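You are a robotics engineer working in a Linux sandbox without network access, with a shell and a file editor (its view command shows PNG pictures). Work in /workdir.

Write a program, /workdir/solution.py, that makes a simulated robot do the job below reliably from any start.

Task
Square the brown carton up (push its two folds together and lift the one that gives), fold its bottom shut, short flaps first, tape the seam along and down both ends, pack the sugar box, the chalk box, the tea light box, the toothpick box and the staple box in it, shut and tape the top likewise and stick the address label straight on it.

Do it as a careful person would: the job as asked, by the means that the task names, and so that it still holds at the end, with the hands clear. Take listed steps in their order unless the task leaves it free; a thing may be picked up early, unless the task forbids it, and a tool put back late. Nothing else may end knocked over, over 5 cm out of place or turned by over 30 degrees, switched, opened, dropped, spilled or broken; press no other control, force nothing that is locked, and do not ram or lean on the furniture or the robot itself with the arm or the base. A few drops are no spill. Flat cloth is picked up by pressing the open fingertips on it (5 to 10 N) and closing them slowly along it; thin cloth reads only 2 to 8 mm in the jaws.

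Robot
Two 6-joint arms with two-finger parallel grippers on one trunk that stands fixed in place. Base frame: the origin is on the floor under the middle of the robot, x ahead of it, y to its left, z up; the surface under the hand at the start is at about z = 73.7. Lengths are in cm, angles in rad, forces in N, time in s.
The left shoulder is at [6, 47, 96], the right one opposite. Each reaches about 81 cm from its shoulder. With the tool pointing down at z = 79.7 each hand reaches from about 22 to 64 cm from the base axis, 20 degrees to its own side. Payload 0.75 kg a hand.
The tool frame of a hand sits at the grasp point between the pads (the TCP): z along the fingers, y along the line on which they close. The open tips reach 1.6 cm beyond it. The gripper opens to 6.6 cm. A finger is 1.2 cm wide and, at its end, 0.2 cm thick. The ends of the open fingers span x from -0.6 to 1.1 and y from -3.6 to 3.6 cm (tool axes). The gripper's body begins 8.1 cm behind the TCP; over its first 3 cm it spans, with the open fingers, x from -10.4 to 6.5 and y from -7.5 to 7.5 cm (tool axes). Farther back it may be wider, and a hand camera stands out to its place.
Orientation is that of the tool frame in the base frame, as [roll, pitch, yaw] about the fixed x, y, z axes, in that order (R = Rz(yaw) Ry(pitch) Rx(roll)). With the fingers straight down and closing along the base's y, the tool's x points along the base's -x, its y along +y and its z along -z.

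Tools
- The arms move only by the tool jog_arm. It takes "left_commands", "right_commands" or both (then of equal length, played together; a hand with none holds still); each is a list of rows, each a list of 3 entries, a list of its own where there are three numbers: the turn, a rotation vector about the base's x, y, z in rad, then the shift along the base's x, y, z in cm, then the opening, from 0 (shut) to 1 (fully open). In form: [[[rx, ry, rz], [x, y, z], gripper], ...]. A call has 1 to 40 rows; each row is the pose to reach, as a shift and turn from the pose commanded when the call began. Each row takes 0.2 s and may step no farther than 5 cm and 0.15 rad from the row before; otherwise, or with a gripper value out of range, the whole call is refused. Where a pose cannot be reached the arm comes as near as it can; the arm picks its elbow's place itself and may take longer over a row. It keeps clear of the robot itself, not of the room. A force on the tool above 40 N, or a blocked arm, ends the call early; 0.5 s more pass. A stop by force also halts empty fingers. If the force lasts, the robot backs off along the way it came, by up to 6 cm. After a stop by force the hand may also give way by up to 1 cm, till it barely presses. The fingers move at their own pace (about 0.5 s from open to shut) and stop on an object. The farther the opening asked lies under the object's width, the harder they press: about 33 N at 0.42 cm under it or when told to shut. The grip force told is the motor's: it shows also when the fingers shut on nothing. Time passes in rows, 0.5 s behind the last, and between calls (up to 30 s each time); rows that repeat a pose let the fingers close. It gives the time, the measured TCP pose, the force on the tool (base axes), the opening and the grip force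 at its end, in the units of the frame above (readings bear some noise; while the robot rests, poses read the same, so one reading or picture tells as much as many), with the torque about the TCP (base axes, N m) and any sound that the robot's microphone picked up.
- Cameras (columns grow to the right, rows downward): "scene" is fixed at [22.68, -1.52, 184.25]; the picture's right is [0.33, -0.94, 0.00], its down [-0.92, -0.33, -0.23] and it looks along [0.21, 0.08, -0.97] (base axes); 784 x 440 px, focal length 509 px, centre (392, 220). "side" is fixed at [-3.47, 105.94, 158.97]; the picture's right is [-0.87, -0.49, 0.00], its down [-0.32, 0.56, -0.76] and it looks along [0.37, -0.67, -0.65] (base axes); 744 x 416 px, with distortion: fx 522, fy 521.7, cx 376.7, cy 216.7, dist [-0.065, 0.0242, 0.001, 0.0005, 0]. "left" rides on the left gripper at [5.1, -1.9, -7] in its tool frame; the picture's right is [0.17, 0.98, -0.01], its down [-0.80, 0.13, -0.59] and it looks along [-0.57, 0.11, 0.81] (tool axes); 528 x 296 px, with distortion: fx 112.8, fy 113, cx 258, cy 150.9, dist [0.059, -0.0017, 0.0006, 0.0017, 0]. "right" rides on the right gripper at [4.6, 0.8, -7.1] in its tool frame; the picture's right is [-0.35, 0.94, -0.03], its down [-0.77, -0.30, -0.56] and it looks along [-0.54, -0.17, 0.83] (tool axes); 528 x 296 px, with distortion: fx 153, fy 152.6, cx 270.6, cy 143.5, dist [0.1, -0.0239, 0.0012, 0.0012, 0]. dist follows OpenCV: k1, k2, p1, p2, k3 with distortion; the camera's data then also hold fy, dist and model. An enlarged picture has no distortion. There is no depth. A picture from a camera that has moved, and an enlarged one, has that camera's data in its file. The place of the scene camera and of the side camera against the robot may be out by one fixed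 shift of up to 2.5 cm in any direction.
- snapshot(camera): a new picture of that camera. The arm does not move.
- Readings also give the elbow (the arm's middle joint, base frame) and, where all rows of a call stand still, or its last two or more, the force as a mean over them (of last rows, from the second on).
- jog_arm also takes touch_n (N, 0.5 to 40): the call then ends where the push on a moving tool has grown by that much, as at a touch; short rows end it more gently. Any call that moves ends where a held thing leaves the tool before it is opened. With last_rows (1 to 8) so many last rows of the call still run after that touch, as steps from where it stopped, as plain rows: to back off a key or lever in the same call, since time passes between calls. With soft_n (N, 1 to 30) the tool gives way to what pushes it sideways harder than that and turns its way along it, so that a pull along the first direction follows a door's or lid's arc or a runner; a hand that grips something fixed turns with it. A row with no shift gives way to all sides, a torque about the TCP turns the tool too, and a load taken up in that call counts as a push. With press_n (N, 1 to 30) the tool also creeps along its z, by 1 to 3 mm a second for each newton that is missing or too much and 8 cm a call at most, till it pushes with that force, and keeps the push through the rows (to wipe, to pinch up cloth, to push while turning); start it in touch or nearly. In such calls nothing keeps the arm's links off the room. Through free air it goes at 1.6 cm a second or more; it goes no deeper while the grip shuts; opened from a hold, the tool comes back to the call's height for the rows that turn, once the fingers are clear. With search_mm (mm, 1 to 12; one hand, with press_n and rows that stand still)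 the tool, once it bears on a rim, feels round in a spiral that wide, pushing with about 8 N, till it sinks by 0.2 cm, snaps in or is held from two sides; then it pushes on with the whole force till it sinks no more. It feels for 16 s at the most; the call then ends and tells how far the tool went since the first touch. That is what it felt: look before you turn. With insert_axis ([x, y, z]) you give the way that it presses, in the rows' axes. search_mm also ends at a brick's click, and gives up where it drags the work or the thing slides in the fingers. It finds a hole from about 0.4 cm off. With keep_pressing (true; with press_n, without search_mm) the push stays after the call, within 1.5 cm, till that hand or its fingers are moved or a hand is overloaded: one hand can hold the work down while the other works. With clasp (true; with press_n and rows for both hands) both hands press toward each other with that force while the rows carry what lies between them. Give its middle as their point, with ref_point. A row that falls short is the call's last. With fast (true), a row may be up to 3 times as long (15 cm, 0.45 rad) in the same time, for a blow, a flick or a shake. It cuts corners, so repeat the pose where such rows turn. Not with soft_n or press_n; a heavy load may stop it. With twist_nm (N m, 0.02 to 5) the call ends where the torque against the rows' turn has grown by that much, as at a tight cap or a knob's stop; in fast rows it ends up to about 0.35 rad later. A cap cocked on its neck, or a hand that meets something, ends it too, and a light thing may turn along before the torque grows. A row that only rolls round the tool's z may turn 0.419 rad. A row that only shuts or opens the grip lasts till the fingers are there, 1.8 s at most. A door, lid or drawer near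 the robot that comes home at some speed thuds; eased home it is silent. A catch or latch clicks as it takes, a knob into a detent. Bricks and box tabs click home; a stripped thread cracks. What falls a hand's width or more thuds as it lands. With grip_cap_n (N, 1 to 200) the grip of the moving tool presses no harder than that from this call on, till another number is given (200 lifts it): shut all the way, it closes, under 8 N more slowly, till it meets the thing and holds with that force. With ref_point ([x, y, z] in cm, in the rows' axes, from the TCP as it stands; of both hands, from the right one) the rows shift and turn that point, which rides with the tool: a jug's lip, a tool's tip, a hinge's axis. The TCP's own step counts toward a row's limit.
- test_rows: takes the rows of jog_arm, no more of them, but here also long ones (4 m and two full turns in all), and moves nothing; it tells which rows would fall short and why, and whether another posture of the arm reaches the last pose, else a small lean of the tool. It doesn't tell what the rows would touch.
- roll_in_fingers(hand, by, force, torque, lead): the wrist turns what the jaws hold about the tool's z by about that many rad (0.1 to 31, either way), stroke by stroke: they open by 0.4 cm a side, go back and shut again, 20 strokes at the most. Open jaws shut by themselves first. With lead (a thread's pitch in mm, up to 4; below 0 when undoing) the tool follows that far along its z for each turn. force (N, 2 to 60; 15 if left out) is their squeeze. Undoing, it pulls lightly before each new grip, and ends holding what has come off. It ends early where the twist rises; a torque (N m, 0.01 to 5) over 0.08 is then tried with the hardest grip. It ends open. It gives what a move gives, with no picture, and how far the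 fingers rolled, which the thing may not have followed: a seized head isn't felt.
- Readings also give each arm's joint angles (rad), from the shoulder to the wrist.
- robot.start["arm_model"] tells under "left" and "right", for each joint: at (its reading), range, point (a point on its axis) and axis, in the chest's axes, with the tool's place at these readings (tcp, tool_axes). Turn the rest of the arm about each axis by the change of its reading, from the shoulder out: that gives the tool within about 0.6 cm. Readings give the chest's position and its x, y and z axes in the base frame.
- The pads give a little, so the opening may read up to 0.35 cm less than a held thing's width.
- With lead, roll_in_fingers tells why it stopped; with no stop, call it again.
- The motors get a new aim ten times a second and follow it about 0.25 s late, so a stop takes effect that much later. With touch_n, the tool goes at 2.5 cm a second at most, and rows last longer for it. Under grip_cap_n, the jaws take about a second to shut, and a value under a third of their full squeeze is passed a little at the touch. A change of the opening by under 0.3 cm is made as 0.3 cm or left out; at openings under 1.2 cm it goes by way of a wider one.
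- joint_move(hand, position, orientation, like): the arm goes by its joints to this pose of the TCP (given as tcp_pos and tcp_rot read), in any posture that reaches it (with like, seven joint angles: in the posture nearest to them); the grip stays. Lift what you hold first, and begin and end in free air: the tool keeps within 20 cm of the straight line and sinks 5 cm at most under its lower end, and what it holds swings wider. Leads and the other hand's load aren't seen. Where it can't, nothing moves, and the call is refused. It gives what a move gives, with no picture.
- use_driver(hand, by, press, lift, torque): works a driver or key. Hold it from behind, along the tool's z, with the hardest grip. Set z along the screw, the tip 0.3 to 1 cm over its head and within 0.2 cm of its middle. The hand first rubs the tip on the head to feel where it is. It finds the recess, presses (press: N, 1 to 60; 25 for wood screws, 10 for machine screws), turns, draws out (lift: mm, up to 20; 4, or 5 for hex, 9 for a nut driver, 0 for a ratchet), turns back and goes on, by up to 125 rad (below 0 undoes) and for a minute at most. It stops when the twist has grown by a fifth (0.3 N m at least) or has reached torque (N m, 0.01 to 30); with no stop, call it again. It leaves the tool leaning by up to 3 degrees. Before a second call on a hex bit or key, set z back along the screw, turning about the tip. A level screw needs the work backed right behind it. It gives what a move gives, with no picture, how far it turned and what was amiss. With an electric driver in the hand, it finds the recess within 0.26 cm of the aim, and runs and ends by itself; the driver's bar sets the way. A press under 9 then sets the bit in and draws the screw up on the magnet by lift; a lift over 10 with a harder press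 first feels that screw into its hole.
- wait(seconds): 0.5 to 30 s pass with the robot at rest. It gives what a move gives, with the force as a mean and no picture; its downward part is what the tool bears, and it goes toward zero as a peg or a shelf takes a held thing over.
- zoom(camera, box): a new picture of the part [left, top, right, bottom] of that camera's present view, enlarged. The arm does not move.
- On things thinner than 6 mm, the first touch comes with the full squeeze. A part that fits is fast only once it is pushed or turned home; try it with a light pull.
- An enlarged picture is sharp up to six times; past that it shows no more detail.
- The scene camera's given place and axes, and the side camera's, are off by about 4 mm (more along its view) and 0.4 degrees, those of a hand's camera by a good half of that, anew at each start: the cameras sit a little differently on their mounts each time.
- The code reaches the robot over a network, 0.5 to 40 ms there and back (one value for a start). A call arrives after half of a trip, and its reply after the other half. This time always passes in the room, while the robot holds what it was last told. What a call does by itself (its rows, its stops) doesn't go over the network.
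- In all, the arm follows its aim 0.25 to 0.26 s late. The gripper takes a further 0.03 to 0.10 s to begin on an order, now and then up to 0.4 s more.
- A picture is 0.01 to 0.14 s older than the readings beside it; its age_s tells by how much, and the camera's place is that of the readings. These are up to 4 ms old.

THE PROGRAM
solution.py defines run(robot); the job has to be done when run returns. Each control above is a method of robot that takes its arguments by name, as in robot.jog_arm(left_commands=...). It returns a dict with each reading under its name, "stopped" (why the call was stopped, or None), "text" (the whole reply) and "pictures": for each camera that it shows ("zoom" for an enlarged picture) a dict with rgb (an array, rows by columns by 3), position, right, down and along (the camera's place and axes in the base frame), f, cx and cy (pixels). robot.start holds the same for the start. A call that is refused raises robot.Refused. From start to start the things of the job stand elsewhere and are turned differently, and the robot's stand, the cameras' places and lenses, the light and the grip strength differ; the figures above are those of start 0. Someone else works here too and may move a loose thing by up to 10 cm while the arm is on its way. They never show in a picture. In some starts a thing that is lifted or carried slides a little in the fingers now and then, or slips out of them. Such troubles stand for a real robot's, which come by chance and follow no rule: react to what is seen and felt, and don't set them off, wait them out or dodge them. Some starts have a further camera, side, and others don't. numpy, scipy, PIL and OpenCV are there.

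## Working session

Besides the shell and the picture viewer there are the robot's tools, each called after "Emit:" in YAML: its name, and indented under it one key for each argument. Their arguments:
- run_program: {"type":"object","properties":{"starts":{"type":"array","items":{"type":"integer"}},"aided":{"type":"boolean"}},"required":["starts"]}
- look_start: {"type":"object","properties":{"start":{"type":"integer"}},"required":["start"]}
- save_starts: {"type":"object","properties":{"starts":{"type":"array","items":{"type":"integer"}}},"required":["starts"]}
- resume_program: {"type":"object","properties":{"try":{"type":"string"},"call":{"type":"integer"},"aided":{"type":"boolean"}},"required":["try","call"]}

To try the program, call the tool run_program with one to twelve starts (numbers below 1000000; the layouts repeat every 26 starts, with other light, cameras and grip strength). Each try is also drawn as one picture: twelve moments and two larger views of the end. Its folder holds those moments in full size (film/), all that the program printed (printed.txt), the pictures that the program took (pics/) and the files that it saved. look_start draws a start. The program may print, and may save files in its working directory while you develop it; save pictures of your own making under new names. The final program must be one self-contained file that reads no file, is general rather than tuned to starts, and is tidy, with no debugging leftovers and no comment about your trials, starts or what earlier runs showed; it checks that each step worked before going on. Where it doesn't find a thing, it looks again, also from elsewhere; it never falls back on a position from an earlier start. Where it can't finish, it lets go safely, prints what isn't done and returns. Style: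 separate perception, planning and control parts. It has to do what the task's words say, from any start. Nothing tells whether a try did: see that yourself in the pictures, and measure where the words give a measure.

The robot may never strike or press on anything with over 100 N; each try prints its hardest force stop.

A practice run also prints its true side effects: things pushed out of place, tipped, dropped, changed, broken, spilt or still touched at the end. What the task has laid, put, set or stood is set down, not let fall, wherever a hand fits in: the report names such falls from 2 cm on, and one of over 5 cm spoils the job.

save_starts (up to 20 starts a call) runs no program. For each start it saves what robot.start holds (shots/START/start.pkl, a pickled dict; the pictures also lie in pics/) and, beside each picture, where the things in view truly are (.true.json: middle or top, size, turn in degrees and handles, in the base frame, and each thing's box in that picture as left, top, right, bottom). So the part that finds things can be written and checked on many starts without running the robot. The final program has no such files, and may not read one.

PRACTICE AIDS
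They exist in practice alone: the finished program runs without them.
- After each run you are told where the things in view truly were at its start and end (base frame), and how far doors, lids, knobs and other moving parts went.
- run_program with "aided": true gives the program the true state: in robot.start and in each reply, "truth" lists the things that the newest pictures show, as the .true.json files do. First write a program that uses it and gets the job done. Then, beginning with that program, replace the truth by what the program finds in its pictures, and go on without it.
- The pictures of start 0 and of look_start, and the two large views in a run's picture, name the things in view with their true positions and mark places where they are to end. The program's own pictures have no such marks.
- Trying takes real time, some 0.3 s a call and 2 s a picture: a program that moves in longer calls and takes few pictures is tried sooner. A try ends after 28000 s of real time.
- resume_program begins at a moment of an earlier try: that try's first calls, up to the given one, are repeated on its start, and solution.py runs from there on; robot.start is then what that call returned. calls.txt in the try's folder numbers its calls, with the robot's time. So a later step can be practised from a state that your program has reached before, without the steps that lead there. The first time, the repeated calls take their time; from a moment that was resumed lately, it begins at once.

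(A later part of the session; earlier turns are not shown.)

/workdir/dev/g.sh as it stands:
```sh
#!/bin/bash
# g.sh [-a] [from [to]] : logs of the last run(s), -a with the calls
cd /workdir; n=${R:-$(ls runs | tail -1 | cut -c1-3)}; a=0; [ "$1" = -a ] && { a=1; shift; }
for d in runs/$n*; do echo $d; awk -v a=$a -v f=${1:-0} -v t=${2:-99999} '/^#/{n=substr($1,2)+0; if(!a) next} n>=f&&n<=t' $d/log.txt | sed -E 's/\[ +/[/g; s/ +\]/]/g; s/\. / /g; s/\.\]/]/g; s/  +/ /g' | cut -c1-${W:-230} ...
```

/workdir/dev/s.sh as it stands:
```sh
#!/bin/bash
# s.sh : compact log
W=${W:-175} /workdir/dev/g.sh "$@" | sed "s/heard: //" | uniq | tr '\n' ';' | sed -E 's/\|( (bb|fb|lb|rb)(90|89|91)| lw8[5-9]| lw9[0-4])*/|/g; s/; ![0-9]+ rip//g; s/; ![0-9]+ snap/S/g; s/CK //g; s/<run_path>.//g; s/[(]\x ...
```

Emit:
run_program:
  starts: [49,1000,1001,1002,1003,1004,1005,1006,1007,1008]
  aided: true

```text
start 49: the program ran to its end; ended at 1633 s after 772 calls; force stops 0; side effects: none; picture: runs/140_start49/film.png
truly, at the start (base frame, cm): brown carton middle [44.0, 7.4, 75.0], turned -69.0 degrees; sugar box middle [55.6, 34.8, 76.6], turned 20.0 degrees; brown carton inside top [39.9, 5.9, 82.7], turned -69.0 degrees; chalk box middle [59.1, 49.5, 75.9], turned 96.0 degrees; tea light box middle [39.8, 33.7, 76.5], turned 124.0 degrees; toothpick box middle [38.2, 43.9, 76.5], turned -155.0 degrees; staple box middle [43.6, 24.2, 76.1], turned 49.0 degrees; address label middle [64.6, -41.0, 82.4], turned -41.0 degrees; brown carton front bottom flap middle [35.7, 4.3, 75.0], turned to 0.0 degrees (shut 90.0, open 0.0); brown carton left bottom flap middle [35.0, 7.3, 75.7], turned to 0.0 degrees (shut 90.0, open 0.0); brown carton back bottom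 flap middle [41.0, -9.7, 75.9], turned to 0.0 degrees (shut 90.0, open 0.0); brown carton left wall middle [43.0, 10.3, 75.7], turned to 2.0 degrees (shut 90.0, open 0.0); brown carton back wall middle [49.3, -6.6, 75.9], turned to 178.0 degrees (shut 90.0, open 0.0); brown carton left top flap middle [50.9, 13.2, 75.7], turned to 0.0 degrees (shut 90.0, open 0.0); brown carton front top flap middle [52.4, 10.6, 75.0], turned to 0.0 degrees (shut 90.0, open 0.0); brown carton back top flap middle [57.6, -3.5, 75.9], turned to 0.0 degrees (shut 90.0, open 0.0)
truly, at the end (base frame, cm): brown carton middle [46.8, 11.2, 80.1], turned -43.0 degrees; sugar box middle [40.7, 4.6, 77.0], turned -133.0 degrees; brown carton inside top [41.6, 5.6, 75.6], turned -43.0 degrees; chalk box middle [41.2, 5.1, 79.9], turned 48.0 degrees; tea light box middle [45.5, 0.4, 77.3], turned 48.0 degrees; toothpick box middle [35.2, 10.2, 77.3], turned 48.0 degrees; staple box middle [42.7, 6.8, 82.3], turned -131.0 degrees; address label middle [39.8, 3.3, 85.3], turned 47.0 degrees
truly, parts that move: brown carton front bottom flap turns from 90 (shut) to 0 (open) degrees: 0 at the start, -0.8 to 90.3 on the way, 90 at the end; brown carton left bottom flap turns from 90 (shut) to 0 (open) degrees: 0 at the start, -12.7 to 126.9 on the way, 89.7 at the end; brown carton back bottom flap turns from 90 (shut) to 0 (open) degrees: 0 at the start, -0.7 to 90.3 on the way, 90 at the end; brown carton left wall turns from 90 (shut) to 0 (open) degrees: 2 at the start, 2 to 135 on the way, 89.2 at the end; brown carton back wall turns from 90 (shut) to 0 (open) degrees: 178 at the start, 45 to 178 on the way, 90.8 at the end; brown carton left top flap turns from 90 (shut) to 0 (open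) degrees: 0 at the start, -12.7 to 123.7 on the way, 90 at the end; brown carton front top flap turns from 90 (shut) to 0 (open) degrees: 0 at the start, -4.7 to 90.3 on the way, 90.2 at the end; brown carton back top flap turns from 90 (shut) to 0 (open) degrees: 0 at the start, -99.2 to 90.3 on the way, 90.3 at the end

start 1000: the program ran to its end; ended at 1538 s after 703 calls; force stops 1, the hardest at 40 N; side effects: staple box was let fall 2 cm into its place; picture: runs/140_start1000/film.png
truly, at the start (base frame, cm): brown carton middle [41.3, 7.8, 74.9], turned -79.0 degrees; sugar box middle [36.1, 46.8, 76.6], turned -147.0 degrees; brown carton inside top [36.9, 7.0, 82.6], turned -79.0 degrees; chalk box middle [60.8, 12.7, 75.9], turned 103.0 degrees; tea light box middle [49.7, 27.5, 76.5], turned -80.0 degrees; toothpick box middle [57.4, 28.6, 76.5], turned 133.0 degrees; staple box middle [49.2, 39.3, 76.1], turned 112.0 degrees; address label middle [52.2, -40.6, 82.3], turned -82.0 degrees; brown carton back bottom flap middle [35.5, -8.6, 75.9], turned to 0.0 degrees (shut 90.0, open 0.0); brown carton front bottom flap middle [32.6, 6.1, 74.9], turned to 0.0 degrees (shut 90.0, open 0.0); brown carton right bottom flap middle [36.5, -11.5, 75.2], turned to -0.0 degrees (shut 90.0, open 0.0); brown carton left bottom flap middle [32.4, 9.1, 75.6], turned to 0.0 degrees (shut 90.0, open 0.0); brown carton back wall middle [44.2, -6.9, 75.9], turned to 178.0 degrees (shut 90.0, open 0.0); brown carton right wall middle [44.8, -9.8, 75.2], turned to 2.0 degrees (shut 90.0, open 0.0); brown carton left wall middle [40.7, 10.8, 75.6], turned to 2.0 degrees (shut 90.0, open 0.0); brown carton back top flap middle [52.9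, -5.1, 75.9], turned to 0.0 degrees (shut 90.0, open 0.0)
truly, at the end (base frame, cm): brown carton middle [45.8, 10.2, 80.0], turned -38.0 degrees; sugar box middle [40.7, 4.3, 76.9], turned 52.0 degrees; brown carton inside top [41.0, 4.2, 75.5], turned -38.0 degrees; chalk box middle [40.7, 4.1, 79.8], turned 52.0 degrees; tea light box middle [45.6, 0.0, 77.2], turned -126.0 degrees; toothpick box middle [33.6, 8.6, 77.2], turned 49.0 degrees; staple box middle [42.2, 5.5, 82.2], turned 52.0 degrees; address label middle [39.2, 1.7, 85.3], turned 52.0 degrees
truly, parts that move: brown carton back bottom flap turns from 90 (shut) to 0 (open) degrees: 0 at the start, -1.5 to 90.3 on the way, 90 at the end; brown carton front bottom flap turns from 90 (shut) to 0 (open) degrees: 0 at the start, 0 to 90.3 on the way, 90 at the end; brown carton right bottom flap turns from 90 (shut) to 0 (open) degrees: -0 at the start, -13.6 to 129.1 on the way, 89.7 at the end; brown carton left bottom flap turns from 90 (shut) to 0 (open) degrees: 0 at the start, -15 to 129.2 on the way, 89.7 at the end; brown carton back wall turns from 90 (shut) to 0 (open) degrees: 178 at the start, 45 to 178 on the way, 87.7 at the end; brown carton right wall turns from 90 (shut) to 0 (open) degrees: 2 at the start, 2 to 135 on the way, 92.3 at the end; brown carton left wall turns from 90 (shut) to 0 (open) degrees: 2 at the start, 2 to 135 on the way, 92.3 at the end; brown carton back top flap turns from 90 (shut) to 0 (open) degrees: 0 at the start, -96.6 to 90.3 on the way, 90.3 at the end

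start 1001: the program ran to its end; ended at 1542 s after 745 calls; force stops 0; side effects: none; picture: runs/140_start1001/film.png
truly, at the start (base frame, cm): brown carton middle [45.8, 6.3, 73.8], turned -92.0 degrees; sugar box middle [59.3, 35.3, 75.5], turned -153.0 degrees; brown carton inside top [41.4, 6.4, 81.5], turned -92.0 degrees; chalk box middle [45.0, 36.5, 74.8], turned -11.0 degrees; tea light box middle [64.6, 24.2, 75.4], turned -24.0 degrees; toothpick box middle [44.9, 26.9, 75.4], turned 89.0 degrees; staple box middle [40.8, 43.7, 75.0], turned -166.0 degrees; address label middle [42.9, -43.7, 81.2], turned -92.0 degrees; brown carton back bottom flap middle [36.3, -8.4, 74.8], turned to 0.0 degrees (shut 90.0, open 0.0); brown carton back wall middle [45.2, -8.7, 74.8], turned to 178.0 degrees (shut 90.0, open 0.0); brown carton front bottom flap middle [36.9, 6.6, 73.8], turned to 0.0 degrees (shut 90.0, open 0.0); brown carton left bottom flap middle [37.4, 9.6, 74.5], turned to 0.0 degrees (shut 90.0, open 0.0); brown carton back top flap middle [54.1, -9.1, 74.8], turned to 0.0 degrees (shut 90.0, open 0.0); brown carton left wall middle [45.9, 9.3, 74.5], turned to 2.0 degrees (shut 90.0, open 0.0); red tape gun middle [44.1, -29.5, 76.6], turned 15.0 degrees; brown carton left top flap middle [54.4, 8.9, 74.5], turned to 0.0 degrees (shut 90.0, open 0.0)
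truly, at the end (base frame, cm): brown carton middle [45.7, 10.5, 78.9], turned -37.0 degrees; sugar box middle [40.6, 4.3, 75.8], turned 54.0 degrees; brown carton inside top [41.1, 4.3, 74.4], turned -37.0 degrees; chalk box middle [40.5, 4.4, 78.7], turned -126.0 degrees; tea light box middle [45.0, -0.2, 76.1], turned -126.0 degrees; toothpick box middle [33.9, 8.6, 76.1], turned 51.0 degrees; staple box middle [41.9, 6.1, 81.1], turned 54.0 degrees; address label middle [39.4, 1.9, 84.2], turned 54.0 degrees
truly, parts that move: brown carton back bottom flap turns from 90 (shut) to 0 (open) degrees: 0 at the start, -1.5 to 90.3 on the way, 90 at the end; brown carton back wall turns from 90 (shut) to 0 (open) degrees: 178 at the start, 45 to 178 on the way, 87.9 at the end; brown carton front bottom flap turns from 90 (shut) to 0 (open) degrees: 0 at the start, 0 to 90.2 on the way, 90 at the end; brown carton left bottom flap turns from 90 (shut) to 0 (open) degrees: 0 at the start, -14.5 to 127.4 on the way, 89.7 at the end; brown carton back top flap turns from 90 (shut) to 0 (open) degrees: 0 at the start, -95.7 to 90.3 on the way, 90.3 at the end; brown carton left wall turns from 90 (shut) to 0 (open) degrees: 2 at the start, 2 to 135 on the way, 92.1 at the end; brown carton left top flap turns from 90 (shut) to 0 (open) degrees: 0 at the start, -13.4 to 127.1 on the way, 90 at the end; brown carton front top flap turns from 90 (shut) to 0 (open) degrees: 0 at the start, -5.2 to 90.3 on the way, 90.2 at the end

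start 1002: the program ran to its end; ended at 1795 s after 830 calls; force stops 0; side effects: none; picture: runs/140_start1002/film.png
truly, at the start (base frame, cm): brown carton middle [47.9, 2.6, 74.9], turned -58.0 degrees; sugar box middle [55.8, 21.0, 76.5], turned -20.0 degrees; brown carton inside top [44.2, 0.2, 82.5], turned -58.0 degrees; chalk box middle [27.3, 41.0, 75.8], turned 150.0 degrees; tea light box middle [42.4, 19.1, 76.4], turned -67.0 degrees; toothpick box middle [36.8, 30.3, 76.4], turned -78.0 degrees; staple box middle [30.1, 19.1, 76.0], turned 77.0 degrees; address label middle [77.3, -37.2, 82.2], turned -92.0 degrees; brown carton left bottom flap middle [39.1, 0.6, 75.5], turned to 0.0 degrees (shut 90.0, open 0.0); brown carton front bottom flap middle [40.4, -2.1, 74.9], turned to 0.0 degrees (shut 90.0, open 0.0); brown carton left wall middle [46.3, 5.2, 75.5], turned to 2.0 degrees (shut 90.0, open 0.0); brown carton back bottom flap middle [48.4, -14.8, 75.8], turned to 0.0 degrees (shut 90.0, open 0.0); brown carton right bottom flap middle [50.4, -17.1, 75.1], turned to -0.0 degrees (shut 90.0, open 0.0); brown carton back wall middle [55.9, -10.0, 75.8], turned to 178.0 degrees (shut 90.0, open 0.0); brown carton right wall middle [57.6, -12.6, 75.1], turned to 2.0 degrees (shut 90.0, open 0.0); brown carton left top flap middle [53.5, 9.7, 75.5], turned to 0.0 degrees (shut 90.0, open 0.0)
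truly, at the end (base frame, cm): brown carton middle [46.0, 12.7, 79.9], turned -36.0 degrees; sugar box middle [40.6, 5.3, 76.8], turned -126.0 degrees; brown carton inside top [41.4, 6.5, 75.5], turned -36.0 degrees; chalk box middle [41.0, 5.8, 79.7], turned 54.0 degrees; tea light box middle [45.8, 1.6, 77.1], turned -128.0 degrees; toothpick box middle [34.6, 10.3, 77.1], turned -126.0 degrees; staple box middle [42.2, 7.8, 82.1], turned -126.0 degrees; address label middle [40.5, 3.5, 85.2], turned 56.0 degrees; long spring middle [-0.2, 96.2, 78.1], turned -56.0 degrees; long spring middle [4.1, 99.2, 78.1], turned -56.0 degrees
truly, parts that move: brown carton left bottom flap turns from 90 (shut) to 0 (open) degrees: 0 at the start, -14.3 to 126.4 on the way, 89.7 at the end; brown carton front bottom flap turns from 90 (shut) to 0 (open) degrees: 0 at the start, 0 to 90.3 on the way, 90 at the end; brown carton left wall turns from 90 (shut) to 0 (open) degrees: 2 at the start, 2 to 135 on the way, 88.4 at the end; brown carton back bottom flap turns from 90 (shut) to 0 (open) degrees: 0 at the start, -1.7 to 90.3 on the way, 90 at the end; brown carton right bottom flap turns from 90 (shut) to 0 (open) degrees: -0 at the start, -13.9 to 127.9 on the way, 89.7 at the end; brown carton back wall turns from 90 (shut) to 0 (open) degrees: 178 at the start, 45 to 178 on the way, 91.6 at the end; brown carton right wall turns from 90 (shut) to 0 (open) degrees: 2 at the start, 2 to 135 on the way, 88.4 at the end; brown carton left top flap turns from 90 (shut) to 0 (open) degrees: 0 at the start, -13.1 to 127.3 on the way, 90 at the end

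start 1003: the program ran to its end; ended at 905 s after 393 calls; force stops 0; side effects: none; picture: runs/140_start1003/film.png
truly, at the start (base frame, cm): sugar box middle [26.9, 59.3, 76.0], turned -95.0 degrees; brown carton inside top [38.6, 25.1, 82.0], turned -85.0 degrees; chalk box middle [51.5, 45.1, 75.3], turned -98.0 degrees; tea light box middle [28.4, 46.0, 75.9], turned -94.0 degrees; toothpick box middle [37.6, 54.4, 75.9], turned -74.0 degrees; staple box middle [24.7, 34.6, 75.5], turned 108.0 degrees; address label middle [44.2, -26.7, 81.7], turned -90.0 degrees; brown carton back bottom flap middle [35.5, 9.8, 75.2], turned to 0.0 degrees (shut 90.0, open 0.0); brown carton back wall middle [44.3, 10.6, 75.2], turned to 178.0 degrees (shut 90.0, open 0.0); red tape gun middle [49.5, -9.5, 77.1], turned 9.0 degrees; brown carton left bottom flap middle [34.3, 27.8, 75.0], turned to 0.0 degrees (shut 90.0, open 0.0); brown carton back top flap middle [53.2, 11.3, 75.2], turned to 0.0 degrees (shut 90.0, open 0.0); brown carton left wall middle [42.8, 28.5, 75.0], turned to 2.0 degrees (shut 90.0, open 0.0); brown carton front bottom flap middle [34.2, 24.7, 74.3], turned to 0.0 degrees (shut 90.0, open 0.0); label feeder middle [46.8, -26.7, 77.9], turned -90.0 degrees; brown carton left top flap middle [51.2, 29.2, 75.0], turned to 0.0 degrees (shut 90.0, open 0.0)
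truly, at the end (base frame, cm): brown carton middle [42.7, -12.7, 86.8], turned -45.0 degrees; sugar box middle [26.9, 59.3, 76.0], turned -95.0 degrees; brown carton inside top [48.1, -7.3, 91.3], turned -45.0 degrees; chalk box middle [51.5, 45.1, 75.3], turned -98.0 degrees; tea light box middle [28.4, 46.0, 75.9], turned -94.0 degrees; toothpick box middle [37.6, 54.4, 75.9], turned -74.0 degrees; staple box middle [24.7, 34.6, 75.5], turned 108.0 degrees; address label middle [43.8, -27.5, 81.7], turned -92.0 degrees
truly, parts that move: brown carton back bottom flap turns from 90 (shut) to 0 (open) degrees: 0 at the start, -1.5 to 90.3 on the way, 90.3 at the end; brown carton back wall turns from 90 (shut) to 0 (open) degrees: 178 at the start, 45 to 178 on the way, 87.6 at the end; brown carton left bottom flap turns from 90 (shut) to 0 (open) degrees: 0 at the start, -14.9 to 128.9 on the way, 90 at the end; brown carton back top flap turns from 90 (shut) to 0 (open) degrees: 0 at the start, -2 to 1.5 on the way, 0.2 at the end; brown carton left wall turns from 90 (shut) to 0 (open) degrees: 2 at the start, 2 to 135 on the way, 92.4 at the end; brown carton front bottom flap turns from 90 (shut) to 0 (open) degrees: 0 at the start, -0.2 to 90.3 on the way, 90.3 at the end; brown carton left top flap turns from 90 (shut) to 0 (open) degrees: 0 at the start, 0 to 0 on the way, 0 at the end; brown carton front top flap turns from 90 (shut) to 0 (open) degrees: 0 at the start, -0.2 to 0.8 on the way, 0.3 at the end

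start 1004: the program ran to its end; ended at 1509 s after 739 calls; force stops 0; side effects: none; picture: runs/140_start1004/film.png
truly, at the start (base frame, cm): brown carton middle [47.4, 14.0, 74.1], turned -100.0 degrees; sugar box middle [67.3, 17.7, 75.7], turned 91.0 degrees; brown carton inside top [43.0, 14.7, 81.8], turned -100.0 degrees; chalk box middle [39.8, 37.4, 75.0], turned 96.0 degrees; tea light box middle [31.5, 13.0, 75.6], turned 86.0 degrees; toothpick box middle [34.0, 28.6, 75.6], turned -34.0 degrees; staple box middle [52.9, 45.8, 75.2], turned -88.0 degrees; address label middle [55.0, -39.7, 81.5], turned -110.0 degrees; brown carton back bottom flap middle [36.1, 0.6, 75.0], turned to 0.0 degrees (shut 90.0, open 0.0); brown carton back wall middle [44.9, -0.8, 75.0], turned to 178.0 degrees (shut 90.0, open 0.0); brown carton left bottom flap middle [39.5, 18.3, 74.8], turned to 0.0 degrees (shut 90.0, open 0.0); brown carton back top flap middle [53.6, -2.3, 75.0], turned to 0.0 degrees (shut 90.0, open 0.0); brown carton front bottom flap middle [38.6, 15.4, 74.1], turned to 0.0 degrees (shut 90.0, open 0.0); red tape gun middle [45.4, -24.2, 76.8], turned 10.0 degrees; brown carton left wall middle [47.9, 16.9, 74.8], turned to 2.0 degrees (shut 90.0, open 0.0); brown carton front top flap middle [56.1, 12.5, 74.1], turned to 0.0 degrees (shut 90.0, open 0.0)
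truly, at the end (base frame, cm): brown carton middle [45.8, 9.4, 79.2], turned -37.0 degrees; sugar box middle [40.0, 3.0, 76.1], turned 53.0 degrees; brown carton inside top [41.2, 3.3, 74.7], turned -37.0 degrees; chalk box middle [40.5, 3.3, 79.0], turned 54.0 degrees; tea light box middle [45.7, -0.7, 76.4], turned 54.0 degrees; toothpick box middle [34.1, 7.8, 76.4], turned -128.0 degrees; staple box middle [41.7, 5.1, 81.4], turned -128.0 degrees; address label middle [39.1, 0.8, 84.4], turned 56.0 degrees
truly, parts that move: brown carton back bottom flap turns from 90 (shut) to 0 (open) degrees: 0 at the start, -0.2 to 90.3 on the way, 90 at the end; brown carton back wall turns from 90 (shut) to 0 (open) degrees: 178 at the start, 45 to 178 on the way, 87.7 at the end; brown carton left bottom flap turns from 90 (shut) to 0 (open) degrees: 0 at the start, -14.5 to 126.5 on the way, 89.7 at the end; brown carton back top flap turns from 90 (shut) to 0 (open) degrees: 0 at the start, -97.2 to 90.3 on the way, 90.3 at the end; brown carton front bottom flap turns from 90 (shut) to 0 (open) degrees: 0 at the start, -0.1 to 90.3 on the way, 90 at the end; brown carton left wall turns from 90 (shut) to 0 (open) degrees: 2 at the start, 2 to 135 on the way, 92.3 at the end; brown carton front top flap turns from 90 (shut) to 0 (open) degrees: 0 at the start, -4.7 to 90.3 on the way, 90.2 at the end; brown carton left top flap turns from 90 (shut) to 0 (open) degrees: 0 at the start, -13.9 to 123.7 on the way, 90 at the end

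start 1005: the program ran to its end; ended at 809 s after 374 calls; force stops 0; side effects: none; picture: runs/140_start1005/film.png
truly, at the start (base frame, cm): sugar box middle [64.3, 25.3, 76.8], turned -65.0 degrees; brown carton inside top [41.3, 1.7, 82.8], turned -80.0 degrees; chalk box middle [52.6, 22.8, 76.1], turned -86.0 degrees; tea light box middle [45.8, 31.1, 76.7], turned -101.0 degrees; toothpick box middle [40.5, 44.0, 76.7], turned -41.0 degrees; staple box middle [55.0, 42.6, 76.3], turned 52.0 degrees; address label middle [52.6, -49.5, 82.5], turned -108.0 degrees; brown carton back bottom flap middle [39.6, -13.9, 76.1], turned to 0.0 degrees (shut 90.0, open 0.0); brown carton front bottom flap middle [36.9, 0.9, 75.1], turned to 0.0 degrees (shut 90.0, open 0.0); brown carton left bottom flap middle [36.8, 3.9, 75.8], turned to 0.0 degrees (shut 90.0, open 0.0); brown carton back wall middle [48.3, -12.3, 76.1], turned to 178.0 degrees (shut 90.0, open 0.0); brown carton left wall middle [45.1, 5.4, 75.8], turned to 2.0 degrees (shut 90.0, open 0.0); brown carton back top flap middle [57.1, -10.7, 76.1], turned to 0.0 degrees (shut 90.0, open 0.0); brown carton left top flap middle [53.5, 7.0, 75.8], turned to 0.0 degrees (shut 90.0, open 0.0); brown carton front top flap middle [54.4, 4.1, 75.1], turned to 0.0 degrees (shut 90.0, open 0.0)
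truly, at the end (base frame, cm): brown carton middle [47.9, -13.5, 87.6], turned -40.0 degrees; sugar box middle [64.3, 25.3, 76.8], turned -65.0 degrees; brown carton inside top [52.9, -7.6, 92.1], turned -40.0 degrees; chalk box middle [52.6, 22.8, 76.1], turned -86.0 degrees; tea light box middle [45.8, 31.1, 76.7], turned -101.0 degrees; toothpick box middle [40.5, 44.0, 76.7], turned -41.0 degrees; staple box middle [55.0, 42.6, 76.3], turned 52.0 degrees; address label middle [52.6, -49.5, 82.5], turned -108.0 degrees
truly, parts that move: brown carton back bottom flap turns from 90 (shut) to 0 (open) degrees: 0 at the start, -0.3 to 90.3 on the way, 90.3 at the end; brown carton front bottom flap turns from 90 (shut) to 0 (open) degrees: 0 at the start, 0 to 90.3 on the way, 90.3 at the end; brown carton left bottom flap turns from 90 (shut) to 0 (open) degrees: 0 at the start, -15.6 to 130.2 on the way, 90 at the end; brown carton back wall turns from 90 (shut) to 0 (open) degrees: 178 at the start, 45 to 178 on the way, 90.2 at the end; brown carton left wall turns from 90 (shut) to 0 (open) degrees: 2 at the start, 2 to 135 on the way, 89.8 at the end; brown carton back top flap turns from 90 (shut) to 0 (open) degrees: 0 at the start, 0 to 1.5 on the way, 0.6 at the end; brown carton left top flap turns from 90 (shut) to 0 (open) degrees: 0 at the start, 0 to 0.2 on the way, 0.2 at the end; brown carton front top flap turns from 90 (shut) to 0 (open) degrees: 0 at the start, -0.4 to 1.2 on the way, -0.2 at the end

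start 1006: the program ran to its end; ended at 1069 s after 609 calls; force stops 0; side effects: none; picture: runs/140_start1006/film.png
truly, at the start (base frame, cm): brown carton middle [46.1, 15.1, 74.6], turned -104.0 degrees; sugar box middle [58.1, 31.8, 76.2], turned 43.0 degrees; brown carton inside top [41.8, 16.2, 82.3], turned -104.0 degrees; chalk box middle [65.6, 15.1, 75.5], turned 61.0 degrees; tea light box middle [50.9, 48.5, 76.1], turned -110.0 degrees; toothpick box middle [45.1, 36.9, 76.1], turned 15.0 degrees; staple box middle [64.5, 41.4, 75.7], turned -37.0 degrees; address label middle [41.4, -36.5, 82.0], turned -104.0 degrees; brown carton back bottom flap middle [33.9, 2.7, 75.5], turned to 0.0 degrees (shut 90.0, open 0.0); brown carton back wall middle [42.5, 0.5, 75.5], turned to 178.0 degrees (shut 90.0, open 0.0); red tape gun middle [38.6, -18.1, 77.3], turned 13.0 degrees; brown carton back top flap middle [51.1, -1.6, 75.5], turned to 0.0 degrees (shut 90.0, open 0.0); brown carton front bottom flap middle [37.5, 17.2, 74.6], turned to 0.0 degrees (shut 90.0, open 0.0); brown carton left bottom flap middle [38.6, 20.1, 75.3], turned to 0.0 degrees (shut 90.0, open 0.0); brown carton left wall middle [46.9, 18.0, 75.3], turned to 2.0 degrees (shut 90.0, open 0.0); brown carton front top flap middle [54.8, 12.9, 74.6], turned to 0.0 degrees (shut 90.0, open 0.0)
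truly, at the end (base frame, cm): brown carton middle [43.7, 5.0, 79.7], turned -41.0 degrees; sugar box middle [37.8, -1.1, 76.6], turned -131.0 degrees; brown carton inside top [38.7, -0.8, 75.2], turned -41.0 degrees; chalk box middle [37.8, -1.1, 79.5], turned 48.0 degrees; tea light box middle [42.5, -5.4, 76.9], turned 49.0 degrees; toothpick box middle [31.7, 3.7, 76.9], turned -131.0 degrees; staple box middle [64.5, 41.4, 75.7], turned -37.0 degrees; address label middle [41.4, -36.5, 82.0], turned -104.0 degrees; brown carton front top flap middle [43.8, 5.0, 88.6], turned to -1.4 degrees (shut 90.0, open 0.0); leaflet middle [81.6, 3.0, 87.7], turned -99.0 degrees
truly, parts that move: brown carton back bottom flap turns from 90 (shut) to 0 (open) degrees: 0 at the start, -0.2 to 90.3 on the way, 90.1 at the end; brown carton back wall turns from 90 (shut) to 0 (open) degrees: 178 at the start, 45 to 178 on the way, 87.6 at the end; brown carton back top flap turns from 90 (shut) to 0 (open) degrees: 0 at the start, -99.8 to 1.6 on the way, -58.9 at the end; brown carton front bottom flap turns from 90 (shut) to 0 (open) degrees: 0 at the start, 0 to 90.3 on the way, 90.1 at the end; brown carton left bottom flap turns from 90 (shut) to 0 (open) degrees: 0 at the start, -12.2 to 126.5 on the way, 89.8 at the end; brown carton left wall turns from 90 (shut) to 0 (open) degrees: 2 at the start, 2 to 135 on the way, 92.4 at the end; brown carton front top flap turns from 90 (shut) to 0 (open) degrees: 0 at the start, -5.1 to 1 on the way, -1.4 at the end; brown carton left top flap turns from 90 (shut) to 0 (open) degrees: 0 at the start, -12 to 0 on the way, -0.9 at the end

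start 1007: the program ran to its end; ended at 1632 s after 734 calls; force stops 0; side effects: none; picture: runs/140_start1007/film.png
truly, at the start (base frame, cm): brown carton middle [40.2, 15.2, 74.8], turned -78.0 degrees; sugar box middle [34.8, 46.0, 76.5], turned 119.0 degrees; brown carton inside top [35.8, 14.2, 82.5], turned -78.0 degrees; chalk box middle [47.5, 35.4, 75.8], turned 5.0 degrees; tea light box middle [24.8, 46.2, 76.4], turned -142.0 degrees; toothpick box middle [22.1, 31.8, 76.4], turned -83.0 degrees; staple box middle [36.4, 29.0, 76.0], turned -114.0 degrees; address label middle [49.9, -34.1, 82.2], turned -86.0 degrees; brown carton back bottom flap middle [34.7, -1.3, 75.7], turned to 0.0 degrees (shut 90.0, open 0.0); brown carton front bottom flap middle [31.5, 13.3, 74.8], turned to 0.0 degrees (shut 90.0, open 0.0); brown carton back wall middle [43.4, 0.5, 75.7], turned to 178.0 degrees (shut 90.0, open 0.0); brown carton left bottom flap middle [31.2, 16.3, 75.5], turned to 0.0 degrees (shut 90.0, open 0.0); brown carton right wall middle [44.0, -2.4, 75.1], turned to 2.0 degrees (shut 90.0, open 0.0); brown carton left wall middle [39.5, 18.1, 75.5], turned to 2.0 degrees (shut 90.0, open 0.0); brown carton back top flap middle [52.0, 2.4, 75.7], turned to 0.0 degrees (shut 90.0, open 0.0); brown carton front top flap middle [48.9, 17.1, 74.8], turned to 0.0 degrees (shut 90.0, open 0.0)
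truly, at the end (base frame, cm): brown carton middle [46.1, 9.7, 79.9], turned -40.0 degrees; sugar box middle [40.6, 3.7, 76.8], turned 51.0 degrees; brown carton inside top [41.2, 3.8, 75.4], turned -40.0 degrees; chalk box middle [41.0, 4.4, 79.7], turned -130.0 degrees; tea light box middle [45.3, -0.5, 77.1], turned 52.0 degrees; toothpick box middle [34.6, 8.2, 77.1], turned -130.0 degrees; staple box middle [42.3, 5.8, 82.1], turned -128.0 degrees; address label middle [39.2, 1.6, 85.1], turned 50.0 degrees
truly, parts that move: brown carton back bottom flap turns from 90 (shut) to 0 (open) degrees: 0 at the start, -0.3 to 90.3 on the way, 90 at the end; brown carton front bottom flap turns from 90 (shut) to 0 (open) degrees: 0 at the start, 0 to 90.3 on the way, 90 at the end; brown carton back wall turns from 90 (shut) to 0 (open) degrees: 178 at the start, 45 to 178 on the way, 87.7 at the end; brown carton left bottom flap turns from 90 (shut) to 0 (open) degrees: 0 at the start, -14.1 to 126.3 on the way, 89.7 at the end; brown carton right wall turns from 90 (shut) to 0 (open) degrees: 2 at the start, 2 to 135 on the way, 92.3 at the end; brown carton left wall turns from 90 (shut) to 0 (open) degrees: 2 at the start, 2 to 135 on the way, 92.3 at the end; brown carton back top flap turns from 90 (shut) to 0 (open) degrees: 0 at the start, -98.7 to 90.3 on the way, 90.3 at the end; brown carton front top flap turns from 90 (shut) to 0 (open) degrees: 0 at the start, -5.2 to 90.3 on the way, 90.2 at the end

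start 1008: the program ran to its end; ended at 1542 s after 803 calls; force stops 0; side effects: none; picture: runs/140_start1008/film.png
truly, at the start (base frame, cm): sugar box middle [34.5, 44.3, 75.1], turned -142.0 degrees; brown carton inside top [42.2, 2.9, 81.1], turned -98.0 degrees; chalk box middle [38.3, 25.6, 74.4], turned 102.0 degrees; tea light box middle [25.4, 33.4, 75.0], turned 112.0 degrees; toothpick box middle [29.8, 18.8, 75.0], turned -47.0 degrees; staple box middle [52.2, 25.6, 74.6], turned 176.0 degrees; address label middle [52.6, -46.8, 80.8], turned -100.0 degrees; brown carton back bottom flap middle [35.7, -11.3, 74.4], turned to 0.0 degrees (shut 90.0, open 0.0); brown carton front bottom flap middle [37.8, 3.6, 73.5], turned to 0.0 degrees (shut 90.0, open 0.0); brown carton back wall middle [44.5, -12.5, 74.4], turned to 178.0 degrees (shut 90.0, open 0.0); brown carton left bottom flap middle [38.6, 6.5, 74.1], turned to 0.0 degrees (shut 90.0, open 0.0); brown carton left wall middle [47.1, 5.3, 74.1], turned to 2.0 degrees (shut 90.0, open 0.0); brown carton back top flap middle [53.3, -13.8, 74.4], turned to 0.0 degrees (shut 90.0, open 0.0); brown carton front top flap middle [55.4, 1.1, 73.5], turned to 0.0 degrees (shut 90.0, open 0.0); brown carton left top flap middle [55.5, 4.1, 74.1], turned to 0.0 degrees (shut 90.0, open 0.0); red tape gun middle [63.7, -23.4, 76.2], turned 34.0 degrees
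truly, at the end (base frame, cm): sugar box middle [40.4, 3.9, 75.4], turned 52.0 degrees; brown carton inside top [41.0, 4.5, 74.1], turned -38.0 degrees; chalk box middle [40.5, 4.3, 78.3], turned 52.0 degrees; tea light box middle [45.6, 0.3, 75.7], turned -127.0 degrees; toothpick box middle [34.4, 9.2, 75.7], turned -128.0 degrees; staple box middle [42.0, 5.9, 80.7], turned 53.0 degrees; address label middle [39.2, 1.6, 83.8], turned 54.0 degrees
truly, parts that move: brown carton back bottom flap turns from 90 (shut) to 0 (open) degrees: 0 at the start, -0.1 to 90.3 on the way, 90 at the end; brown carton front bottom flap turns from 90 (shut) to 0 (open) degrees: 0 at the start, 0 to 90.3 on the way, 90 at the end; brown carton back wall turns from 90 (shut) to 0 (open) degrees: 178 at the start, 45 to 178 on the way, 90.1 at the end; brown carton left bottom flap turns from 90 (shut) to 0 (open) degrees: 0 at the start, -13.5 to 128.9 on the way, 89.7 at the end; brown carton left wall turns from 90 (shut) to 0 (open) degrees: 2 at the start, 2 to 135 on the way, 89.9 at the end; brown carton back top flap turns from 90 (shut) to 0 (open) degrees: 0 at the start, -97.2 to 90.3 on the way, 90.3 at the end; brown carton front top flap turns from 90 (shut) to 0 (open) degrees: 0 at the start, -4.7 to 90.3 on the way, 90.2 at the end; brown carton left top flap turns from 90 (shut) to 0 (open) degrees: 0 at the start, -12.2 to 125.3 on the way, 90 at the end
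```

```bash
cd /workdir && dev/s.sh | sed -E 's/ held#[^;]*;//g; s/ fit#[^;]*err[^;]*;//g; s/w 3[4-6]\.[0-9];//g; s/[-r_R]{3,12}S?;//g'
```

```text
runs/140_start1000;calibrate 65; fit#100 [-0.2 -3.8] 0 [2] | ;square_up 100;shut_bottom 162;tape_bottom 249;MOVED#300 toothpick box [57.4 28.6 76.5] [61.7 37.1 76.5]; !300 stopped in row 5 (left hand):  40 N;again;fill 459;shut_top 509; !526 right hand  (row 11: the arm can't take that pose from this posture; short by 1.9 cm and 0.105 rad) [1.42, -0.21, 1;tape_top 611;stick_label 663;tidy_up 690;label [-3 -0.6 5.3] 0.0 [85.2, 85.3]
runs/140_start1001;calibrate 69;square_up 135;shut_bottom 197;tape_bottom 285;fill 501;shut_top 551;tape_top 652;stick_label 706;tidy_up 730;label [-3 -0.4 5.1] 1.0 [84.1, 84.2]
runs/140_start1002;calibrate 64;again: the fold did not give.;w 33.1;again: a fingertip went over its fold.;w 31.9;again: a fingertip went over its fold.;square_up 213;shut_bottom 286;tape_bottom 376;fill 550;shut_top 600; !615 stopped in row 17 (right hand): the held thing left the tool; the commanded pose is now th thud;again;tape_top 721;stick_label 774;tidy_up 817;label [-2.4 -1.3 5] 2.0 [85.1, 85.2]
runs/140_start1003;calibrate 64;again: the fold did not give.;square_up 144;[39 85 48 85] ;shut_bottom 206;FAIL [steps tape_bottom tape] Halt: no tape shows on the seam
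runs/140_start1004;calibrate 69;square_up 126;shut_bottom 188;tape_bottom 279;MOVED#402 sugar box [67.3 17.7 75.7] [59.6 18.4 75.7];fill 496;shut_top 546;tape_top 645;stick_label 701;tidy_up 724;label [-3.5 -0.4 5.1] 3.0 [84.4, 84.5]
runs/140_start1005;calibrate 69;square_up 107;MOVED#108 brown carton [45.7 2.5 75.1] [46.8 -2 75.1];shut_bottom 169; !282 stopped in row 6 (right hand): the held thing left the tool; the commanded pose is now the;again;FAIL [steps tape_bottom tape] Halt: no tape shows on the seam
runs/140_start1006;calibrate 74;square_up 151;shut_bottom 213;tape_bottom 305;MOVED#478 chalk box [65.6 15.1 75.5] [59.1 19.1 75.5];again: the staple box is not where it was seen.;FAIL [steps fill pack persist <lambda> fetch_box take_box] Halt: the staple box is not w
runs/140_start1007;calibrate 64;square_up 127;shut_bottom 189;tape_bottom 277;fill 466;shut_top 516;r-R_S, rip;tape_top 626;stick_label 679;tidy_up 721;label [-3.4 -0.7 5.2] 0.0 [85.1, 85.2]
runs/140_start1008;calibrate 75;square_up 133;shut_bottom 195;tape_bottom 305;SLID#411 tea light box [0.2 -1.7 0.6];MOVED#444 brown carton [42.6 6 78.5] [44 4.7 78.5];fill 540;shut_top 590;tape_top 696;stick_label 756;tidy_up 785;label [-2.9 -0.1 5] 2.0 [83.7, 83.8]
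runs/140_start49;calibrate 69;square_up 144;shut_bottom 206;r-RRR, rip;tape_bottom 299;fill 493;[2 6 -69 73] ;shut_top 552;tape_top 667;stick_label 723;tidy_up 757;label [-3.5 -0.2 5.3] 0.0 [85.3, 85.4];
```

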